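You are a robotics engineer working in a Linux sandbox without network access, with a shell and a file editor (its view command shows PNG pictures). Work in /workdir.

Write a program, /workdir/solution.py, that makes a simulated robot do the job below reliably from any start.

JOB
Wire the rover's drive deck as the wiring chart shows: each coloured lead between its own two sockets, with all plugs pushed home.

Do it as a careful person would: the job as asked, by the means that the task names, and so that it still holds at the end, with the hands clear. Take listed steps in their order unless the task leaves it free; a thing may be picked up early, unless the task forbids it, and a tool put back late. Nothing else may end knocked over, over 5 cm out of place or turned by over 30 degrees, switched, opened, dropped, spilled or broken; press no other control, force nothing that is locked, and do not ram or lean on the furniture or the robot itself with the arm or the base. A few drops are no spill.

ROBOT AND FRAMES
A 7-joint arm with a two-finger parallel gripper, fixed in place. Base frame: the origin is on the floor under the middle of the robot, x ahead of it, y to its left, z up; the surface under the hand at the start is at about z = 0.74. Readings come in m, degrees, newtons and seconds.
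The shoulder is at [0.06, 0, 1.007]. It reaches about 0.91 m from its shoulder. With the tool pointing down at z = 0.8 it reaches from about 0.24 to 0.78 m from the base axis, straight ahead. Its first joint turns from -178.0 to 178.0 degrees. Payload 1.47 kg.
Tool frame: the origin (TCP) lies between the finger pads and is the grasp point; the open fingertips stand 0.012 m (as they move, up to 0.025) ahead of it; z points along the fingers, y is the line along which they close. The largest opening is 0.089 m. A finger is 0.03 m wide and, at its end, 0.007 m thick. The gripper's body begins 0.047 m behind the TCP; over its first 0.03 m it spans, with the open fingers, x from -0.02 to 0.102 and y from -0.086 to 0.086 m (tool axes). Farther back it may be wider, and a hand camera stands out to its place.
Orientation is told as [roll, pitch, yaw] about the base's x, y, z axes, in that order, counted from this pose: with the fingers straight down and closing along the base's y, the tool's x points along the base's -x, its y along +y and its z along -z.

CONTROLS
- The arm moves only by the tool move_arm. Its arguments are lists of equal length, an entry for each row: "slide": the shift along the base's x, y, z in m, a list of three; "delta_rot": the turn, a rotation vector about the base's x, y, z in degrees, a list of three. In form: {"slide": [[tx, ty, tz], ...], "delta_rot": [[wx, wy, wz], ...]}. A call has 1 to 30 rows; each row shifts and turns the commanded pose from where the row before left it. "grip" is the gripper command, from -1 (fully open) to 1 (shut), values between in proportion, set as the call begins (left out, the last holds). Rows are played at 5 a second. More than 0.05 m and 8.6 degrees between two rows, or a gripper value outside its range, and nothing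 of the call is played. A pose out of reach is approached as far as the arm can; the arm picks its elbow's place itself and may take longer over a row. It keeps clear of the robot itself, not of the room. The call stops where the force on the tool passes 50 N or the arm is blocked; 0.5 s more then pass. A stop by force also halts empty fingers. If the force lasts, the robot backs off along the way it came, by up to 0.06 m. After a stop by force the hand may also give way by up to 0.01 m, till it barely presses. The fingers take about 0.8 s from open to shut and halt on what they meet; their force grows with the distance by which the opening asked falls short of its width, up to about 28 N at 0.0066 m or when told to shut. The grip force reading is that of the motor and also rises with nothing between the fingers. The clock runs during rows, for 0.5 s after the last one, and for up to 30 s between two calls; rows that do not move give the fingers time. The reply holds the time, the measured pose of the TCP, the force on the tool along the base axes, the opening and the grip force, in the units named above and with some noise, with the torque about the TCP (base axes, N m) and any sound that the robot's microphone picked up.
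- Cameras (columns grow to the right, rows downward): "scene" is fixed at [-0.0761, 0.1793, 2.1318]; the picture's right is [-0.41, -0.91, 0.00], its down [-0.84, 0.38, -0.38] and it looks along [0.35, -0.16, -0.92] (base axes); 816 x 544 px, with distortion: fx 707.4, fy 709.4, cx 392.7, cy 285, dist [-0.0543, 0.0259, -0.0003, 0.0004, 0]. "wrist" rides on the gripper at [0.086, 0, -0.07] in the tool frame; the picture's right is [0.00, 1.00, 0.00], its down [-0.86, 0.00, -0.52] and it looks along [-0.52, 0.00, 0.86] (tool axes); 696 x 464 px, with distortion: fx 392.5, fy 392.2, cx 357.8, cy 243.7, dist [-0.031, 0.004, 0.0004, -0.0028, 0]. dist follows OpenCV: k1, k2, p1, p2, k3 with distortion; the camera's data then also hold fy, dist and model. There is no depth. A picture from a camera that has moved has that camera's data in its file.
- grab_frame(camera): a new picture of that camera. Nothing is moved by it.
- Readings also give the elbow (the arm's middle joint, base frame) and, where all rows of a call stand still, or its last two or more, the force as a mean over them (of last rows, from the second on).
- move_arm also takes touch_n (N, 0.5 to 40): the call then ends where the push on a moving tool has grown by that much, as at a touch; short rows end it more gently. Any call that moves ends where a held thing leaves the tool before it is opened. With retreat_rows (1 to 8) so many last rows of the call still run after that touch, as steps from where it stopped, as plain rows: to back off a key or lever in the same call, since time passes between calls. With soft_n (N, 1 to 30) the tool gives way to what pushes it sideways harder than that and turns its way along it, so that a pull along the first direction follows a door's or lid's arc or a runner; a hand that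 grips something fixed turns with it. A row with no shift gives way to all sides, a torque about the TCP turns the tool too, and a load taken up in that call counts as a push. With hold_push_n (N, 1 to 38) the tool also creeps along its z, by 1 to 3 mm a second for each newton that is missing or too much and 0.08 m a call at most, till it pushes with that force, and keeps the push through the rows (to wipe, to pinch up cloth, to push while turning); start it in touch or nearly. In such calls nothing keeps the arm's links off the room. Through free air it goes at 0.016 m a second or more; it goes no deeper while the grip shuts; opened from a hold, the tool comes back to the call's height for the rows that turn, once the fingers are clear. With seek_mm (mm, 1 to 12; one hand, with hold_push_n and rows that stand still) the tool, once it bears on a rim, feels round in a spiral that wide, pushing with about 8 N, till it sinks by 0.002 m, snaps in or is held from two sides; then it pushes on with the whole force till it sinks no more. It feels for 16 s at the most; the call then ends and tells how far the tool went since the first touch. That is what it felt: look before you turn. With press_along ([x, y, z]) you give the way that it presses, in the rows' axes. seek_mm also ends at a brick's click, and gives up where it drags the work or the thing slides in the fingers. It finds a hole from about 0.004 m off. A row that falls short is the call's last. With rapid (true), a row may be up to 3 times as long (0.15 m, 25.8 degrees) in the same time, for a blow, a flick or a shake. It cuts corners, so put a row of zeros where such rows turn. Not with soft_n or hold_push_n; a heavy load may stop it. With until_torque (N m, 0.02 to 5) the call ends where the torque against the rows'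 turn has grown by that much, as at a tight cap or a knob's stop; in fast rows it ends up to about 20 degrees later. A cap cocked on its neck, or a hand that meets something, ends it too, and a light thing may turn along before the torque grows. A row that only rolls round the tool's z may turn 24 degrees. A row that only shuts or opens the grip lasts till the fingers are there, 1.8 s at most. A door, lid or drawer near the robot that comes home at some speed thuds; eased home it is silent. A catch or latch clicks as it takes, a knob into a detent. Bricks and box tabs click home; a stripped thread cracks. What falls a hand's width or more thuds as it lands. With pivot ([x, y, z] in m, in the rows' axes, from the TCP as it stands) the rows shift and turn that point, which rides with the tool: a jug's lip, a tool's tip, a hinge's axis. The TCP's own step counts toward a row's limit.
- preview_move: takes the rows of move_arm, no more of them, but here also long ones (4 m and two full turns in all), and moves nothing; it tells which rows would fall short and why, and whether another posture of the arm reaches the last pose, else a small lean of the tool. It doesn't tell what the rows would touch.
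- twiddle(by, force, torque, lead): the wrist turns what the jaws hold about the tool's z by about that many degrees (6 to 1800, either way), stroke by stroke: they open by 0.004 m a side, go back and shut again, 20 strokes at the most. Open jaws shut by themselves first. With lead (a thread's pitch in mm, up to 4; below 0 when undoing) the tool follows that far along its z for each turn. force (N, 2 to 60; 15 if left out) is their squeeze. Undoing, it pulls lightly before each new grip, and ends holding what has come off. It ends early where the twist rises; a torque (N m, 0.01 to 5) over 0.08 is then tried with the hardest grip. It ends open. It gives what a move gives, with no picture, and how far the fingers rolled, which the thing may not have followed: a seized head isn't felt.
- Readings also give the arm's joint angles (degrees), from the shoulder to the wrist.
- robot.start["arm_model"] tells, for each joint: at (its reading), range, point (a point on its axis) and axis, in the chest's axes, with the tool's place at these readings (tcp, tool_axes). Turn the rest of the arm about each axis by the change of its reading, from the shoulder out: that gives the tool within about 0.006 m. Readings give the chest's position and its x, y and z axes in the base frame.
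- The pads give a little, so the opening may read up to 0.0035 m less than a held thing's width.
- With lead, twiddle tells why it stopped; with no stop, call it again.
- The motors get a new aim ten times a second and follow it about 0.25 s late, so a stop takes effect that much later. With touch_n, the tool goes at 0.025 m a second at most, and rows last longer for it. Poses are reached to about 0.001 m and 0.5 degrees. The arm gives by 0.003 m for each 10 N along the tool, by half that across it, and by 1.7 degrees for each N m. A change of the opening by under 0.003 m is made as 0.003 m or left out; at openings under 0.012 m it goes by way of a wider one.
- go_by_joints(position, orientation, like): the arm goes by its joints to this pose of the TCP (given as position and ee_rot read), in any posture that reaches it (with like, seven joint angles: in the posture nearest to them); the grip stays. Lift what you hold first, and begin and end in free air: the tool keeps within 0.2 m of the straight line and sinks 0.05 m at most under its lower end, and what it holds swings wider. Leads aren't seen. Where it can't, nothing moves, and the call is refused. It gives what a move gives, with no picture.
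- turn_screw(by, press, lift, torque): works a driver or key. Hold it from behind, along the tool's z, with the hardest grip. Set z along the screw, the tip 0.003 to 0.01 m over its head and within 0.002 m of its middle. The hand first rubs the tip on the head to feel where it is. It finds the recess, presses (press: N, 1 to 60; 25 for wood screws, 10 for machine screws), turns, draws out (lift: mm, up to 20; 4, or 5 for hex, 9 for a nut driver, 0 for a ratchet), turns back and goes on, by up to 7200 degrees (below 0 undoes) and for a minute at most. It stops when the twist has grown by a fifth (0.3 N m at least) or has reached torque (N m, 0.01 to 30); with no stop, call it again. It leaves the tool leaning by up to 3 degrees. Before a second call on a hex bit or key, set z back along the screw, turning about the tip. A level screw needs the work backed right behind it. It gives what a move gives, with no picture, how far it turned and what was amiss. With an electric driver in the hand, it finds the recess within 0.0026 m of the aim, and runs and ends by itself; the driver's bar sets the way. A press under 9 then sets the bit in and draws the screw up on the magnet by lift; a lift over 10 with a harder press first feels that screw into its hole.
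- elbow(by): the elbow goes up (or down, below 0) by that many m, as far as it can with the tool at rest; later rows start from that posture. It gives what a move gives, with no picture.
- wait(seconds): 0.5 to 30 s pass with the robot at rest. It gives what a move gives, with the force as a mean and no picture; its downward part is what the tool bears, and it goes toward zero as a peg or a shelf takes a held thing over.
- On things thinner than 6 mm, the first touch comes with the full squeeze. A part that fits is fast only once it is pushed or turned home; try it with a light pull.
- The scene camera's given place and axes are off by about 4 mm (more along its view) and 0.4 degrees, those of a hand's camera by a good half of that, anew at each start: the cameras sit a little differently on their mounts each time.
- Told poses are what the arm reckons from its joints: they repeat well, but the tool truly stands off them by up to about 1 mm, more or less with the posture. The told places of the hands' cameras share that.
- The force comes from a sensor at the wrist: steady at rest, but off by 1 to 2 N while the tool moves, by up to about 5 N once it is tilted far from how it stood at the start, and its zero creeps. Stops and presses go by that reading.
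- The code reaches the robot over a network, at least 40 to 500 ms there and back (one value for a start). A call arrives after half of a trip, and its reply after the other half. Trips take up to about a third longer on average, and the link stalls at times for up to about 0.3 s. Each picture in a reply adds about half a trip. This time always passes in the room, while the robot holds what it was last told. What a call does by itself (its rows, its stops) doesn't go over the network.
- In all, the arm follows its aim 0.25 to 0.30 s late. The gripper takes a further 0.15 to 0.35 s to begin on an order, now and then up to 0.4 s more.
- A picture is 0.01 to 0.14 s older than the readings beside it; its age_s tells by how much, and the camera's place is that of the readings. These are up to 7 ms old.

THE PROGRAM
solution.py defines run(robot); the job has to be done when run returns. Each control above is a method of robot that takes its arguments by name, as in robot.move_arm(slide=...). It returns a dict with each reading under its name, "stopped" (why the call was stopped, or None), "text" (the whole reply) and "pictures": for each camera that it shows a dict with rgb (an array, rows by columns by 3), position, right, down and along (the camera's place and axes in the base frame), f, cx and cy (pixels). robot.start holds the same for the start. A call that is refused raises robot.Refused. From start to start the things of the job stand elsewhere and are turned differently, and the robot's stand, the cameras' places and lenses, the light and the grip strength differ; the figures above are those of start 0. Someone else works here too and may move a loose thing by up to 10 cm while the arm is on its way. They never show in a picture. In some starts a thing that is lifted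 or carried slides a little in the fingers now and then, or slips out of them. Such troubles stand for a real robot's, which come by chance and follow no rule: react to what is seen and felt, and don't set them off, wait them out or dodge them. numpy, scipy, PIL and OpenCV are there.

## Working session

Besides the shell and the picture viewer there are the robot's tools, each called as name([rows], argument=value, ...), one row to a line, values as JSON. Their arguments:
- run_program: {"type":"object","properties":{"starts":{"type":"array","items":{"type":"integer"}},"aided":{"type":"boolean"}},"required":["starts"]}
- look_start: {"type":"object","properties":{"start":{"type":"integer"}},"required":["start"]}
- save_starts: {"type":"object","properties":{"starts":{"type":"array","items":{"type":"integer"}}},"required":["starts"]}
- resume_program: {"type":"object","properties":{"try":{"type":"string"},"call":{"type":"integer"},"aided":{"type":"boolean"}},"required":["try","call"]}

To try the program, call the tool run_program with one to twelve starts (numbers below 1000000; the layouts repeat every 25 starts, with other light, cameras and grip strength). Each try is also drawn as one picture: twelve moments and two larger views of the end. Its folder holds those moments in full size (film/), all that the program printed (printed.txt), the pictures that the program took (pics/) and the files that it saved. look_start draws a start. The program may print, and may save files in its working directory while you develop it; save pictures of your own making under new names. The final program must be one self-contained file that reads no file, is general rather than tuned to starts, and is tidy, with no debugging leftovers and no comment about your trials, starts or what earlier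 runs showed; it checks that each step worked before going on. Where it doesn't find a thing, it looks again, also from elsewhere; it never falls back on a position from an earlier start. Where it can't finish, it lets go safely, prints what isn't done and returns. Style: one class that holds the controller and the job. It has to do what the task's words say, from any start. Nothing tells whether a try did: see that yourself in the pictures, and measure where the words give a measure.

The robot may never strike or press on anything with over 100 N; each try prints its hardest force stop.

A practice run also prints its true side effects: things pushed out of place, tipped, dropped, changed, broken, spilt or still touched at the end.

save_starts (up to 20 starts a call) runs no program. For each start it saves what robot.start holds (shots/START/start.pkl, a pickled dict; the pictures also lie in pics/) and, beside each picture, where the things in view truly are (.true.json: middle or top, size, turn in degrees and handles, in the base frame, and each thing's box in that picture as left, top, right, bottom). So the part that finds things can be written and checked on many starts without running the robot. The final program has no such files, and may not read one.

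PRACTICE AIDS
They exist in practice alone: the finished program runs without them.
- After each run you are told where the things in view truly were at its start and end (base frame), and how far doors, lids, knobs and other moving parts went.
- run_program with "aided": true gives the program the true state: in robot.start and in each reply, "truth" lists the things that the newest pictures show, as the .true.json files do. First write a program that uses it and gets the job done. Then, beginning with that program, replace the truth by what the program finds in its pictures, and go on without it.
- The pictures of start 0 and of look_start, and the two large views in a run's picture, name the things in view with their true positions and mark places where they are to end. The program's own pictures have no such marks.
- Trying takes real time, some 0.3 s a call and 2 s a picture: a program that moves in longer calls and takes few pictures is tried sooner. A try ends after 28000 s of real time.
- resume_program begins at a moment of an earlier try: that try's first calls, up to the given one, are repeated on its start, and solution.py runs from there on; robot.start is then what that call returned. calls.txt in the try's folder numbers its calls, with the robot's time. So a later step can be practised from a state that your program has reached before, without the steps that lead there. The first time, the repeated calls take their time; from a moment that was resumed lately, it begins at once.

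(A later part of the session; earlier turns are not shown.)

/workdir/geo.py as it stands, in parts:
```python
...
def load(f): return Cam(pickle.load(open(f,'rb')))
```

View /workdir/v/a.png

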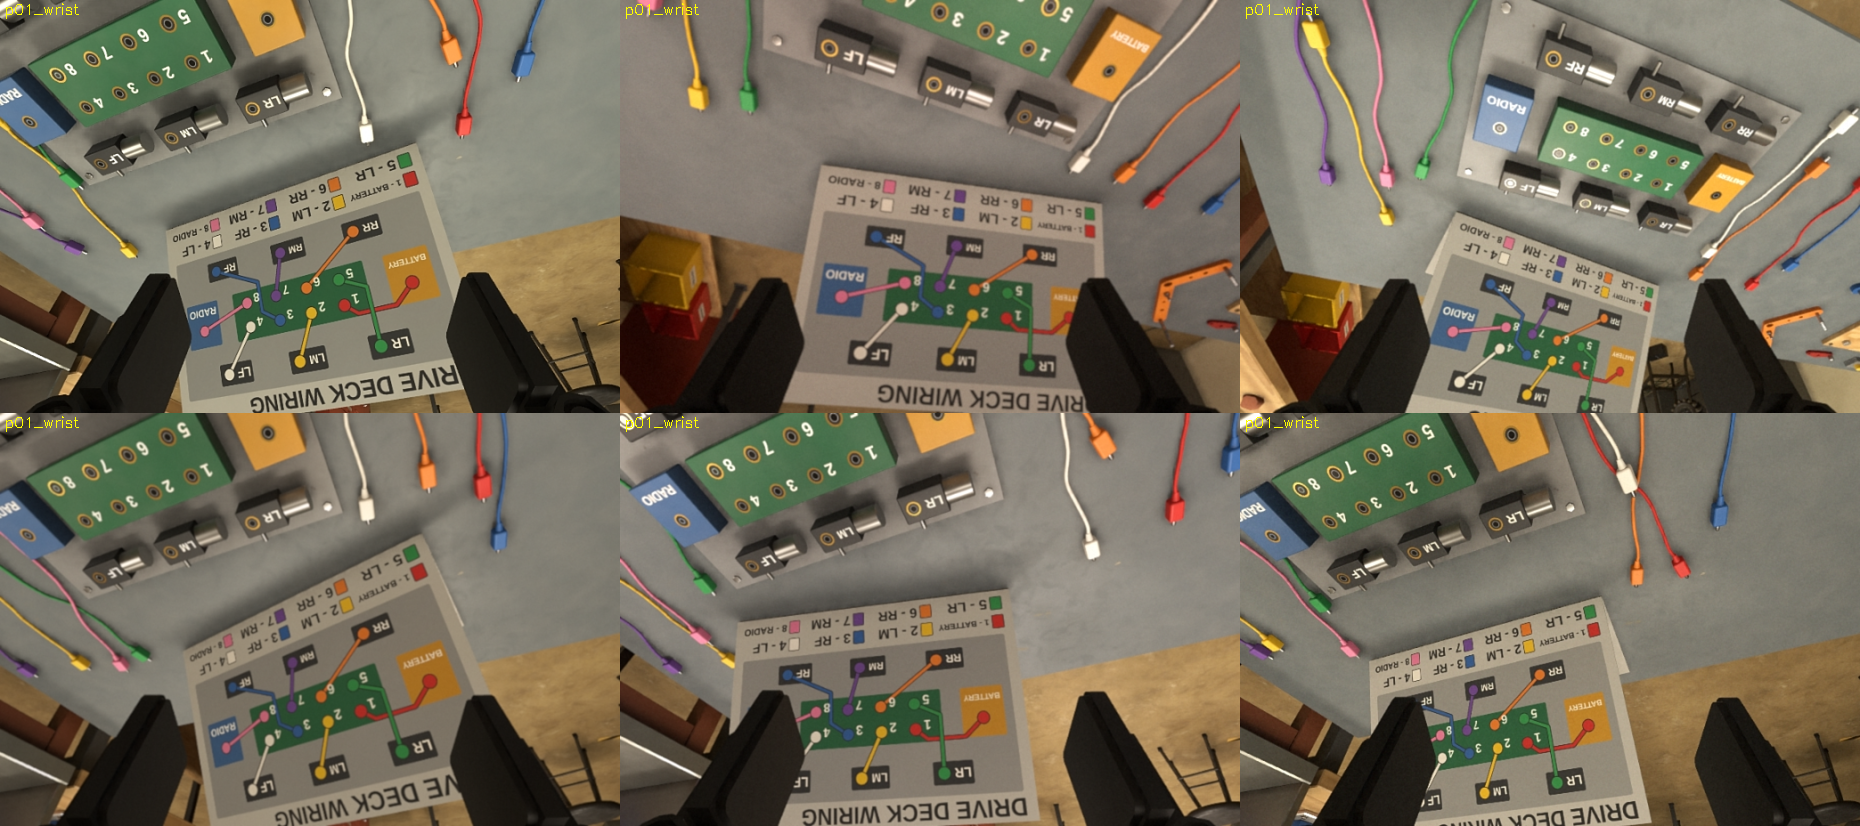

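View /workdir/v/b.png

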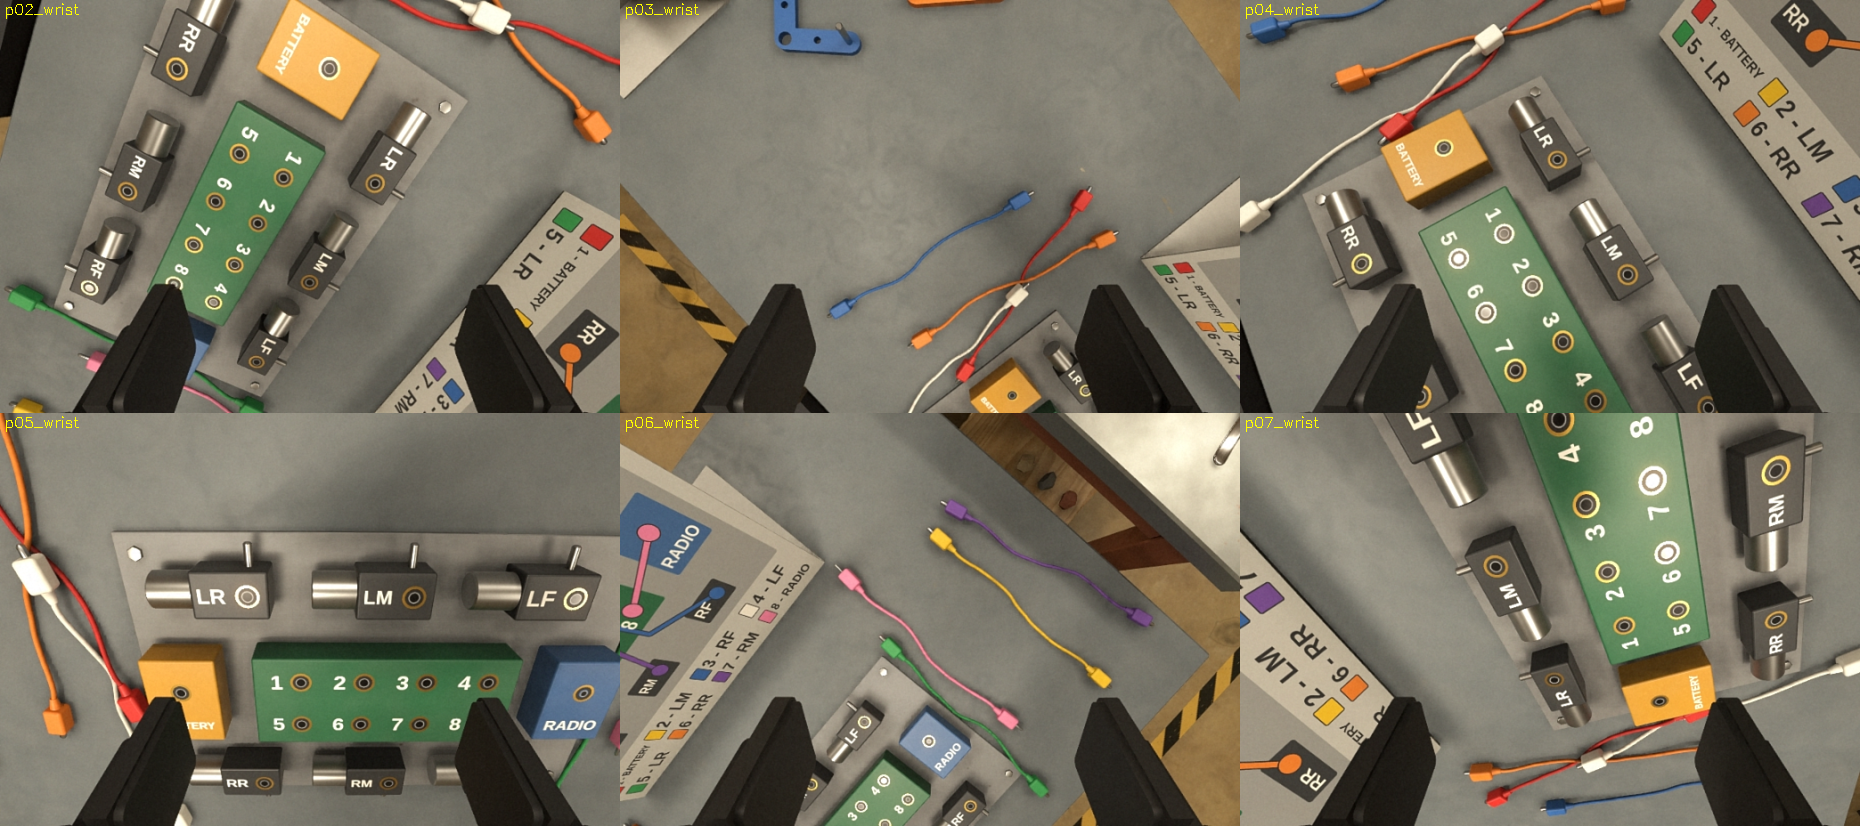

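```bash
cd /workdir; mkdir -p src; cat > src/a_geo.py <<'E'
"""Wires the rover's drive deck after the chart that stands behind it.

The hand camera finds the deck, reads the chart and finds each plug. A plug is picked off the table,
swivelled upright between the fingers by a nudge against a block's side, and pushed in until it snaps.
"""
import itertools

import cv2
import numpy as np
from scipy.optimize import least_squares, linear_sum_assignment, minimize
from scipy.spatial.transform import Rotation

UP = np.array([0.0, 0.0, 1.0])

# The deck, about the middle of the hub's top: x towards the chart, y towards the battery.
SOCKETS = {
    '1': (.020, .0645), '2': (.020, .0175), '3': (.020, -.0295), '4': (.020, -.0765),
    '5': (-.020, .0645), '6': (-.020, .0175), '7': (-.020, -.0295), '8': (-.020, -.0765),
    'BATTERY': (.010, .156), 'RADIO': (.010, -.156),
    'LR': (.088, .0985), 'LM': (.088, -.0115), 'LF': (.088, -.1215),
    'RR': (-.088, .0985), 'RM': (-.088, -.0115), 'RF': (-.088, -.1215)}


def turn(vector):
    """The matrix of a rotation vector in degrees."""
    return Rotation.from_rotvec(vector, degrees=True).as_matrix()


def wrap(angle):
    return (angle + 180) % 360 - 180


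def heading(angle):
    return np.array([np.cos(np.radians(angle)), np.sin(np.radians(angle)), 0.0])


def bearing(vector):
    return np.degrees(np.arctan2(vector[1], vector[0]))


def unit(vector):
    return vector / (np.linalg.norm(vector, axis=-1, keepdims=True) + 1e-12)


def project(shot, points):
    """Pixels of points; those far outside the view land far outside the picture."""
    local = (np.asarray(points) - shot['place']) @ shot['axes']
    depth = np.maximum(local[..., 2], 1e-3)
    x, y = np.clip(local[..., 0] / depth, -1.6, 1.6), np.clip(local[..., 1] / depth, -1.6, 1.6)
    k1, k2, p1, p2, k3 = shot['dist']
    r = x * x + y * y
    gain = 1 + r * (k1 + r * (k2 + r * k3))
    lens = shot['lens']
    return np.stack([lens[0, 0] * (x * gain + 2 * p1 * x * y + p2 * (r + 2 * x * x)) + lens[0, 2],
                     lens[1, 1] * (y * gain + 2 * p2 * x * y + p1 * (r + 2 * y * y)) + lens[1, 2]], -1)


def rays(shot, pixels):
    pixels = np.asarray(pixels, float)
    flat = cv2.undistortPoints(pixels.reshape(-1, 1, 2), shot['lens'], shot['dist']).reshape(pixels.shape)
    return unit(np.concatenate([flat, np.ones(flat.shape[:-1] + (1,))], -1) @ shot['axes'].T)


def on_level(shot, pixels, z):
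    way = rays(shot, pixels)
    return shot['place'] + way * ((z - shot['place'][2]) / np.minimum(way[..., 2], -1e-3))[..., None]


def sample(shot, image, points, outside=0):
    """The values of an image of this shot at a two-dimensional array of points in the room."""
    at = project(shot, points).astype(np.float32)
    return cv2.remap(image, at[..., 0], at[..., 1], cv2.INTER_LINEAR, borderValue=(outside,) * 3)


def level_grid(centre, half_x, half_y, step):
    x, y = np.meshgrid(np.arange(-half_x, half_x + step / 2, step), np.arange(-half_y, half_y + step / 2, step),
                       indexing='ij')
    return np.stack([x, y, 0 * x], -1) + centre


def ring_centre(shot, guess, reach):
    """The middle of the most round pattern within reach of a guessed socket, and how marked it is."""
    step, rim = .0004, .0095
    grid = level_grid(guess, reach + rim, reach + rim, step)
    if sample(shot, shot['clear'], grid).min() < .99:
        return None, 0.0
    patch = np.sqrt(sample(shot, shot['rgb'], grid))
    n = int(round(rim / step))
    radius = np.hypot(*np.mgrid[-n:n + 1, -n:n + 1])
    means = []
    for r in np.arange(4, n, 1.5):
        band = np.maximum(0, 1 - np.abs(radius - r) / 1.5).astype(np.float32)
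        means.append(cv2.filter2D(patch, -1, band / band.sum())[n:-n, n:-n])
    score = (np.diff(means, axis=0) ** 2).sum((0, 3))
    i, j = np.unravel_index(score.argmax(), score.shape)
    if not (0 < i < score.shape[0] - 1 and 0 < j < score.shape[1] - 1):
        return None, 0.0
    shift = [(a - c) / (2 * (a - 2 * b + c)) for a, b, c in (score[i - 1:i + 2, j], score[i, j - 1:j + 2])]
    return grid[i + n, j + n] + step * np.array(shift + [0]), float(score[i, j])
E
cat > dev.py <<'E'
import pickle,glob,numpy as np,cv2,time
np.set_printoptions(precision=4,suppress=True,linewidth=160)
def raw(f,open_=True):
    q=pickle.load(open(f,'rb'))
    M=np.array([q['right'],q['down'],q['along']],float).T; u,_,v=np.linalg.svd(M)
    clear=np.ones(q['rgb'].shape[:2],np.float32)
    cv2.fillPoly(clear,[np.array([[155,305],[195,305],[216,385],[195,464],[50,464]]),np.array([[555,305],[518,305],[497,385],[520,464],[665,464]])],0)
    return dict(place=np.array(q['position']),axes=u@v,lens=np.array([[q['f'],0,q['cx']],[0,q['fy'],q['cy']],[0,0,1.]]),dist=np.array(q['dist'],float),rgb=q['rgb'].astype(np.float32)/255,clear=clear,tcp=q['tcp'],R=q['R'],truth=q['truth'])
E
cat > t_cal.py <<'E'
from dev import *
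exec(open('src/a_geo.py').read())
names=list(SOCKETS); S=np.array([SOCKETS[n]+(0,) for n in names])
data={}
for st in (2,4,7,9,11,12,15,18):
    sh=[raw(f) for f in sorted(glob.glob(f'runs/009_start{st}/p*.pkl'))]
    g=level_grid(np.array([.46,-.05,.775]),.2,.3,.002); tot=0;n=0
    for s in (sh[1],sh[4],sh[6]):
        hsv=cv2.cvtColor(s['rgb'],cv2.COLOR_RGB2HSV); m=((abs(hsv[...,0]-135)<35)&(hsv[...,1]>.25)).astype(np.float32)
        tot=tot+sample(s,m*s['clear'],g); n=n+sample(s,s['clear'],g)
    m=(tot/(n+.01)).astype(np.float32); sc=cv2.boxFilter(m,-1,(99,39)); c=g[np.unravel_index(sc.argmax(),sc.shape)]
    obs=[];t=time.time()
    for k,s in enumerate(sh):
        for i in range(16):
            p,q=ring_centre(s,c+S[i],.008)
            if p is not None: obs.append((k,i,project(s,p),q))
    data[st]=(sh,c,obs)
    print(st,c,len(obs),np.percentile([o[3] for o in obs],[0,5,50,100]),round(time.time()-t,1),np.array([s['R'].T@(s['place']-s['tcp']) for s in sh]).std(0)*1000)
def res(x,st,S,lim=False):
    sh,c,obs=data[st]; P=S@turn([0,0,x[3]]).T+x[:3]*1e-3+c; r=[]
    for k,s in enumerate(sh):
        o=[a for a in obs if a[0]==k]
        if not o: continue
        s2=dict(s,place=s['place']+s['axes']@x[4:7]*1e-3,axes=s['axes']@turn(x[7:10]))
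        r.append((project(s2,P[[a[1] for a in o]])-np.array([a[2] for a in o])).ravel())
    return np.concatenate(r+[x[4:7]/3*.3,x[7:]/.3*.3])
X={}
for it in range(2):
    for st in data:
        f=least_squares(res,np.zeros(10),args=(st,S),loss='cauchy',f_scale=.5); X[st]=f.x
        if it: print(st,f.x[:3]*1e-3+data[st][1],f.x[3:].round(2),np.percentile(abs(f.fun),[50,90,100]).round(2))
    if not it:
        K=list(data)
        f=least_squares(lambda z:np.concatenate([res(z[48+10*i:58+10*i],st,S+z[:48].reshape(16,3)*1e-3) for i,st in enumerate(K)]+[z[:48]*.3]),np.concatenate([np.zeros(48)]+[X[s] for s in K]),loss='cauchy',f_scale=.5,max_nfev=12)
        S=S+f.x[:48].reshape(16,3)*1e-3
        for n,p in zip(names,S): print(n,(p*1000).round(1),end='; ')
        print()
pickle.dump({st:(X[st],data[st][1]) for st in X},open('cal.pkl','wb'))
E
time python3 t_cal.py
```

```text
2 [ 0.396 -0.096  0.775] 57 [0.1384 0.1737 0.3283 0.5232] 1.9 [0.5216 0.6449 0.2512]
4 [ 0.398 -0.146  0.775] 56 [0.0107 0.0331 0.1011 0.2899] 1.6 [0.536  0.702  0.2324]
7 [ 0.542 -0.05   0.775] 77 [0.0267 0.0437 0.1432 0.4436] 2.2 [0.7784 0.7432 0.4887]
9 [ 0.394 -0.1    0.775] 63 [0.0246 0.042  0.1319 0.3312] 1.9 [0.761  0.5775 0.3552]
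11 [ 0.396 -0.05   0.775] 64 [0.0434 0.0747 0.1858 0.358 ] 1.9 [1.1808 0.7929 0.3779]
12 [ 0.398 -0.098  0.775] 65 [0.0733 0.1152 0.258  0.4452] 1.8 [0.7147 0.5538 0.3633]
15 [0.398 0.    0.775] 62 [0.0414 0.0604 0.1703 0.2869] 1.8 [0.8388 0.8112 0.3837]
18 [ 0.396 -0.15   0.775] 54 [0.0479 0.0837 0.1956 0.4224] 1.6 [0.6961 0.8551 0.4482]
1 [20.  64.4  0. ]; 2 [20.  17.5  0. ]; 3 [ 20.  -29.5  -0. ]; 4 [ 20.  -76.5  -0.1]; 5 [-20.   64.4   0. ]; 6 [-20.   17.5   0.1]; 7 [-20.  -29.5   0. ]; 8 [-20.  -76.5  -0. ]; BATTERY [ 10.  155.4  -0. ]; RADIO [  10.  -154.5   -0.1]; LR [87.9 98.4  0.1]; LM [ 88.  -11.5   0. ]; LF [  88.  -121.5   -0.1]; RR [-88.   98.4   0.1]; RM [-88.  -11.5  -0. ]; RF [ -88.  -121.4   -0. ]; 
2 [ 0.3955 -0.0999  0.7724] [ 0.03  0.36  1.09 -0.89 -0.16 -0.06  0.08] [0.09 0.22 0.44]
4 [ 0.3963 -0.1498  0.772 ] [ 0.09  1.23  0.64  1.97  0.04 -0.01 -0.15] [0.09 0.29 0.6 ]
7 [ 0.5445 -0.0505  0.7722] [-0.11  0.96 -1.26 -0.98 -0.14 -0.04 -0.02] [0.1  0.33 0.61]
9 [ 0.394  -0.1007  0.7737] [ 0.06 -0.12  0.27  1.84  0.19 -0.02 -0.06] [0.12 0.3  0.51]
11 [ 0.3942 -0.0511  0.7723] [ 0.09  2.05 -0.48  0.46 -0.06 -0.18 -0.37] [0.15 0.36 1.9 ]
12 [ 0.3949 -0.0999  0.7727] [ 0.08 -2.26 -1.66  0.76 -0.03 -0.09 -0.16] [0.08 0.22 0.51]
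15 [0.3952 0.0003 0.7721] [ 0.    1.09 -2.19  1.39 -0.06  0.21  0.13] [0.15 0.4  0.95]
18 [ 0.3957 -0.1497  0.7725] [ 0.08 -1.11  0.34  4.1   0.12  0.16 -0.06] [0.11 0.27 0.43]
real	0m19.654s
user	0m20.516s
sys	0m0.309s
```

```bash
cd /workdir; ls; cat lib.py; cat src/a_geo.py; cat dev.py; cat solution.py
```

```text
__pycache__
cal.pkl
dev.py
geo.py
lib.py
mont.py
pics
runs
shots
solution.py
src
start0
t_cal.py
v
import numpy as np, cv2, pickle, time
from scipy.spatial.transform import Rotation as Rot
R0=np.diag([-1.,1,-1])
def rot(v): return Rot.from_rotvec(np.radians(v)).as_matrix()
def tool(yaw=0,tilt=0):
    "yaw: heading of tool x (camera side), tilt>0: fingers point toward the camera side (camera up)"
    return rot([0,0,yaw-180])@rot([0,tilt,0])@R0
class B:
    def __init__(s,robot):
        s.r=robot; s.last=robot.start; s.n=0; s.watch='red'
    @property
    def p(s): return np.array(s.last['position'])
    @property
    def R(s): return Rot.from_euler('xyz',s.last['ee_rot'],degrees=True).as_matrix()@R0
    def call(s,name,**k):
        t=time.time()
        r=getattr(s.r,name)(**k)
        if 'position' in r: s.last=r
        print(name[:4],f'{time.time()-t:.0f}s',*[r.get(a) for a in ['position','ee_rot','force','moment','opening','grip_force']],np.round(r.get('joint angles',[])).astype(int).tolist(),r.get('stopped') or '',[l for l in r['text'].split('\n') if 'sound' in l or 'heard' in l or 'click' in l] or '',flush=True)
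        return r
    def go(s,p=None,R=None,step=.04,ang=8,**k):
        p=s.p if p is None else np.array(p,float); R=s.R if R is None else R
        d=p-s.p; w=Rot.from_matrix(R@s.R.T).as_rotvec(degrees=True)
        n=int(max(1,np.ceil(np.linalg.norm(d)/step),np.ceil(np.linalg.norm(w)/ang)))
        m=n
        while m>0:
            c=min(m,30); m-=c
            r=s.call('move_arm',slide=[(d/n).tolist()]*c,delta_rot=[(w/n).tolist()]*c,**k)
            if r['stopped']: break
        return r
    def grip(s,g,rows=1):
        return s.call('move_arm',slide=[[0,0,0]]*rows,delta_rot=[[0,0,0]]*rows,grip=g)
    def pic(s,cam='wrist',tag=''):
        t=time.time()
        r=s.r.grab_frame(camera=cam)
        if 'position' in r: s.last=r
        q=dict(r['pictures'][cam]); q['tcp']=s.p; q['R']=s.R; q['truth']=r.get('truth')
        s.n+=1
        pickle.dump(q,open(f'p{s.n:02d}_{cam}{tag}.pkl','wb'))
        print('pic',s.n,cam,tag,[(x['centre'],x.get('yaw'),x.get('tilt')) for x in (r.get('truth') or []) if x['name']==s.watch+' plug'],flush=True)
        return q

def angles(R):
    "yaw, tilt of a tool frame"
    return np.degrees(np.arctan2(R[0,1],-R[1,1])), np.degrees(np.arctan2(R[2,0],-R[2,2]))
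def wrap(a): return (a+180)%360-180
def azim(p): return np.degrees(np.arctan2(p[1],p[0]-.06))
def fly(b,p,yaw,tilt,step=.045,ang=8,**k):
    p=np.array(p,float); p0=b.p; y0,t0=angles(b.R)
    ref=azim(p0)-b.last['joint angles'][6]; y0=ref+wrap(y0-ref)
    y1=azim(p)+wrap(yaw-azim(p))
    n=int(np.ceil(max(np.linalg.norm(p-p0)/step,np.hypot(y1-y0,tilt-t0)/ang,1)))
    Rs=[b.R]+[tool(y0+(y1-y0)*i/n,t0+(tilt-t0)*i/n) for i in range(1,n+1)]
    W=[Rot.from_matrix(Rs[i+1]@Rs[i].T).as_rotvec(degrees=True).tolist() for i in range(n)]
    S=[((p-p0)/n).tolist()]*n
    for i in range(0,n,30):
        r=b.call('move_arm',slide=S[i:i+30],delta_rot=W[i:i+30],**k)
        if r['stopped']: break
    return r
def view(b,target,dist,yaw,tilt):
    R=tool(yaw,tilt); c=np.array(target)-dist*(R@[-.517,0,.856]); fly(b,c-R@[.086,0,-.07],yaw,tilt); return b.pic()
"""Wires the rover's drive deck after the chart that stands behind it.

The hand camera finds the deck, reads the chart and finds each plug. A plug is picked off the table,
swivelled upright between the fingers by a nudge against a block's side, and pushed in until it snaps.
"""
import itertools

import cv2
import numpy as np
from scipy.optimize import least_squares, linear_sum_assignment, minimize
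from scipy.spatial.transform import Rotation

UP = np.array([0.0, 0.0, 1.0])

# The deck, about the middle of the hub's top: x towards the chart, y towards the battery.
SOCKETS = {
    '1': (.020, .0645), '2': (.020, .0175), '3': (.020, -.0295), '4': (.020, -.0765),
    '5': (-.020, .0645), '6': (-.020, .0175), '7': (-.020, -.0295), '8': (-.020, -.0765),
    'BATTERY': (.010, .156), 'RADIO': (.010, -.156),
    'LR': (.088, .0985), 'LM': (.088, -.0115), 'LF': (.088, -.1215),
    'RR': (-.088, .0985), 'RM': (-.088, -.0115), 'RF': (-.088, -.1215)}


def turn(vector):
    """The matrix of a rotation vector in degrees."""
    return Rotation.from_rotvec(vector, degrees=True).as_matrix()


def wrap(angle):
    return (angle + 180) % 360 - 180


def heading(angle):
    return np.array([np.cos(np.radians(angle)), np.sin(np.radians(angle)), 0.0])


def bearing(vector):
    return np.degrees(np.arctan2(vector[1], vector[0]))


def unit(vector):
    return vector / (np.linalg.norm(vector, axis=-1, keepdims=True) + 1e-12)


def project(shot, points):
    """Pixels of points; those far outside the view land far outside the picture."""
    local = (np.asarray(points) - shot['place']) @ shot['axes']
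    depth = np.maximum(local[..., 2], 1e-3)
    x, y = np.clip(local[..., 0] / depth, -1.6, 1.6), np.clip(local[..., 1] / depth, -1.6, 1.6)
    k1, k2, p1, p2, k3 = shot['dist']
    r = x * x + y * y
    gain = 1 + r * (k1 + r * (k2 + r * k3))
    lens = shot['lens']
    return np.stack([lens[0, 0] * (x * gain + 2 * p1 * x * y + p2 * (r + 2 * x * x)) + lens[0, 2],
                     lens[1, 1] * (y * gain + 2 * p2 * x * y + p1 * (r + 2 * y * y)) + lens[1, 2]], -1)


def rays(shot, pixels):
    pixels = np.asarray(pixels, float)
    flat = cv2.undistortPoints(pixels.reshape(-1, 1, 2), shot['lens'], shot['dist']).reshape(pixels.shape)
    return unit(np.concatenate([flat, np.ones(flat.shape[:-1] + (1,))], -1) @ shot['axes'].T)


def on_level(shot, pixels, z):
    way = rays(shot, pixels)
    return shot['place'] + way * ((z - shot['place'][2]) / np.minimum(way[..., 2], -1e-3))[..., None]


def sample(shot, image, points, outside=0):
    """The values of an image of this shot at a two-dimensional array of points in the room."""
    at = project(shot, points).astype(np.float32)
    return cv2.remap(image, at[..., 0], at[..., 1], cv2.INTER_LINEAR, borderValue=(outside,) * 3)


def level_grid(centre, half_x, half_y, step):
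    x, y = np.meshgrid(np.arange(-half_x, half_x + step / 2, step), np.arange(-half_y, half_y + step / 2, step),
                       indexing='ij')
    return np.stack([x, y, 0 * x], -1) + centre


def ring_centre(shot, guess, reach):
    """The middle of the most round pattern within reach of a guessed socket, and how marked it is."""
    step, rim = .0004, .0095
    grid = level_grid(guess, reach + rim, reach + rim, step)
    if sample(shot, shot['clear'], grid).min() < .99:
        return None, 0.0
    patch = np.sqrt(sample(shot, shot['rgb'], grid))
    n = int(round(rim / step))
    radius = np.hypot(*np.mgrid[-n:n + 1, -n:n + 1])
    means = []
    for r in np.arange(4, n, 1.5):
        band = np.maximum(0, 1 - np.abs(radius - r) / 1.5).astype(np.float32)
        means.append(cv2.filter2D(patch, -1, band / band.sum())[n:-n, n:-n])
    score = (np.diff(means, axis=0) ** 2).sum((0, 3))
    i, j = np.unravel_index(score.argmax(), score.shape)
    if not (0 < i < score.shape[0] - 1 and 0 < j < score.shape[1] - 1):
        return None, 0.0
    shift = [(a - c) / (2 * (a - 2 * b + c)) for a, b, c in (score[i - 1:i + 2, j], score[i, j - 1:j + 2])]
    return grid[i + n, j + n] + step * np.array(shift + [0]), float(score[i, j])
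import pickle,glob,numpy as np,cv2,time
np.set_printoptions(precision=4,suppress=True,linewidth=160)
def raw(f,open_=True):
    q=pickle.load(open(f,'rb'))
    M=np.array([q['right'],q['down'],q['along']],float).T; u,_,v=np.linalg.svd(M)
    clear=np.ones(q['rgb'].shape[:2],np.float32)
    cv2.fillPoly(clear,[np.array([[155,305],[195,305],[216,385],[195,464],[50,464]]),np.array([[555,305],[518,305],[497,385],[520,464],[665,464]])],0)
    return dict(place=np.array(q['position']),axes=u@v,lens=np.array([[q['f'],0,q['cx']],[0,q['fy'],q['cy']],[0,0,1.]]),dist=np.array(q['dist'],float),rgb=q['rgb'].astype(np.float32)/255,clear=clear,tcp=q['tcp'],R=q['R'],truth=q['truth'])
import sys,os
sys.path.insert(0,'/workdir')
from lib import *
def run(robot):
    b=B(robot); t0=time.time(); print('T0',t0)
    s=1 if robot.start['joint angles'][6]<0 else -1
    fly(b,[.42,-.04+s*.14,1.09],s*160,-14); b.pic()
    print(robot.preview_move(slide=[[.05,0,0],[.6,0,0]],delta_rot=[[0,0,0]]*2)['text'])
    from scipy.spatial.transform import Rotation as Rot
    T=[.46,-.05,.775]
    view(b,T,.30,s*120,10)
    view(b,[.48,s*.33-.04,.74],.46,s*50,25)
    view(b,T,.28,s*60,45)
    view(b,T,.24,0,5)
    view(b,[.48,-s*.33-.04,.74],.46,-s*50,25)
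    view(b,T,.26,-s*110,-5)
    print('T1',time.time()-t0)
```

```bash
cd /workdir; cat t_cal.py; cat geo.py; cat mont.py; ls runs; ls runs/009_start12
```

```text
from dev import *
exec(open('src/a_geo.py').read())
names=list(SOCKETS); S=np.array([SOCKETS[n]+(0,) for n in names])
data={}
for st in (2,4,7,9,11,12,15,18):
    sh=[raw(f) for f in sorted(glob.glob(f'runs/009_start{st}/p*.pkl'))]
    g=level_grid(np.array([.46,-.05,.775]),.2,.3,.002); tot=0;n=0
    for s in (sh[1],sh[4],sh[6]):
        hsv=cv2.cvtColor(s['rgb'],cv2.COLOR_RGB2HSV); m=((abs(hsv[...,0]-135)<35)&(hsv[...,1]>.25)).astype(np.float32)
        tot=tot+sample(s,m*s['clear'],g); n=n+sample(s,s['clear'],g)
    m=(tot/(n+.01)).astype(np.float32); sc=cv2.boxFilter(m,-1,(99,39)); c=g[np.unravel_index(sc.argmax(),sc.shape)]
    obs=[];t=time.time()
    for k,s in enumerate(sh):
        for i in range(16):
            p,q=ring_centre(s,c+S[i],.008)
            if p is not None: obs.append((k,i,project(s,p),q))
    data[st]=(sh,c,obs)
    print(st,c,len(obs),np.percentile([o[3] for o in obs],[0,5,50,100]),round(time.time()-t,1),np.array([s['R'].T@(s['place']-s['tcp']) for s in sh]).std(0)*1000)
def res(x,st,S,lim=False):
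    sh,c,obs=data[st]; P=S@turn([0,0,x[3]]).T+x[:3]*1e-3+c; r=[]
    for k,s in enumerate(sh):
        o=[a for a in obs if a[0]==k]
        if not o: continue
        s2=dict(s,place=s['place']+s['axes']@x[4:7]*1e-3,axes=s['axes']@turn(x[7:10]))
        r.append((project(s2,P[[a[1] for a in o]])-np.array([a[2] for a in o])).ravel())
    return np.concatenate(r+[x[4:7]/3*.3,x[7:]/.3*.3])
X={}
for it in range(2):
    for st in data:
        f=least_squares(res,np.zeros(10),args=(st,S),loss='cauchy',f_scale=.5); X[st]=f.x
        if it: print(st,f.x[:3]*1e-3+data[st][1],f.x[3:].round(2),np.percentile(abs(f.fun),[50,90,100]).round(2))
    if not it:
        K=list(data)
        f=least_squares(lambda z:np.concatenate([res(z[48+10*i:58+10*i],st,S+z[:48].reshape(16,3)*1e-3) for i,st in enumerate(K)]+[z[:48]*.3]),np.concatenate([np.zeros(48)]+[X[s] for s in K]),loss='cauchy',f_scale=.5,max_nfev=12)
        S=S+f.x[:48].reshape(16,3)*1e-3
        for n,p in zip(names,S): print(n,(p*1000).round(1),end='; ')
        print()
pickle.dump({st:(X[st],data[st][1]) for st in X},open('cal.pkl','wb'))
import numpy as np, cv2, pickle
class Cam:
    def __init__(s,q):
        s.q=q; s.rgb=q['rgb']; s.c=np.array(q['position'],float)
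        M=np.array([q['right'],q['down'],q['along']],float); u,_,v=np.linalg.svd(M); s.M=u@v
        s.K=np.array([[q['f'],0,q['cx']],[0,q.get('fy',q['f']),q['cy']],[0,0,1.]]); s.d=np.array(q['dist'],float)
    def px(s,P):
        P=np.asarray(P,float); X=(P-s.c)@s.M.T
        x=X[...,0]/X[...,2]; y=X[...,1]/X[...,2]; r=x*x+y*y; k1,k2,p1,p2,k3=s.d
        g=1+r*(k1+r*(k2+r*k3))
        return np.stack([s.K[0,0]*(x*g+2*p1*x*y+p2*(r+2*x*x))+s.K[0,2],s.K[1,1]*(y*g+p1*(r+2*y*y)+2*p2*x*y)+s.K[1,2]],-1)
    def ray(s,uv):
        uv=np.asarray(uv,float); n=cv2.undistortPoints(uv.reshape(-1,1,2),s.K,s.d).reshape(uv.shape)
        v=np.concatenate([n,np.ones(n.shape[:-1]+(1,))],-1)@s.M
        return v/np.linalg.norm(v,axis=-1,keepdims=True)
    def at(s,uv,z):
        v=s.ray(uv); return s.c+v*((z-s.c[2])/v[...,2])[...,None]
    def ortho(s,x0,x1,y0,y1,z,res):
        X,Y=np.meshgrid(np.arange(x1,x0,-res),np.arange(y1,y0,-res),indexing='ij')
        uv=s.px(np.stack([X,Y,X*0+z],-1)).astype(np.float32)
        return cv2.remap(s.rgb,uv[...,0],uv[...,1],cv2.INTER_CUBIC)
def tri(obs):
    A=np.zeros((3,3));b=np.zeros(3)
    for c,uv in obs:
        v=c.ray(uv); P=np.eye(3)-np.outer(v,v); A+=P; b+=P@c.c
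    X=np.linalg.solve(A,b); return X,[np.round(c.px(X)-uv,1).tolist() for c,uv in obs]
def load(f): return Cam(pickle.load(open(f,'rb')))
import sys,cv2,numpy as np,glob,pickle
def mont(files,out,cols=2,w=None):
    ims=[]
    for f in files:
        im=pickle.load(open(f,'rb'))['rgb'][:,:,::-1].copy() if f.endswith('.pkl') else cv2.imread(f)
        W=w or 696; im=cv2.resize(im,(W,W*2//3),interpolation=cv2.INTER_AREA)
        cv2.putText(im,f.split('/')[-1][:-4],(4,14),0,.5,(0,255,255),1); ims.append(im)
    while len(ims)%cols: ims.append(ims[0]*0)
    cv2.imwrite(out,np.vstack([np.hstack(ims[i:i+cols]) for i in range(0,len(ims),cols)]))
if __name__=='__main__':
    mont(sys.argv[4:],sys.argv[1],int(sys.argv[2]),int(sys.argv[3]))
003_start10
004_start10
005_start10
006_start10
007_start10
008_start10
009_start11
009_start12
009_start15
009_start18
009_start2
009_start4
009_start7
009_start9
calls.txt
film
film.png
p01_wrist.pkl
p02_wrist.pkl
p03_wrist.pkl
p04_wrist.pkl
p05_wrist.pkl
p06_wrist.pkl
p07_wrist.pkl
pics
printed.txt
solution.py
```

```bash
cd /workdir; python3 mont.py v/m.png 2 696 runs/009_start12/p0[1-6]_wrist.pkl
```

```text
(no output)
```

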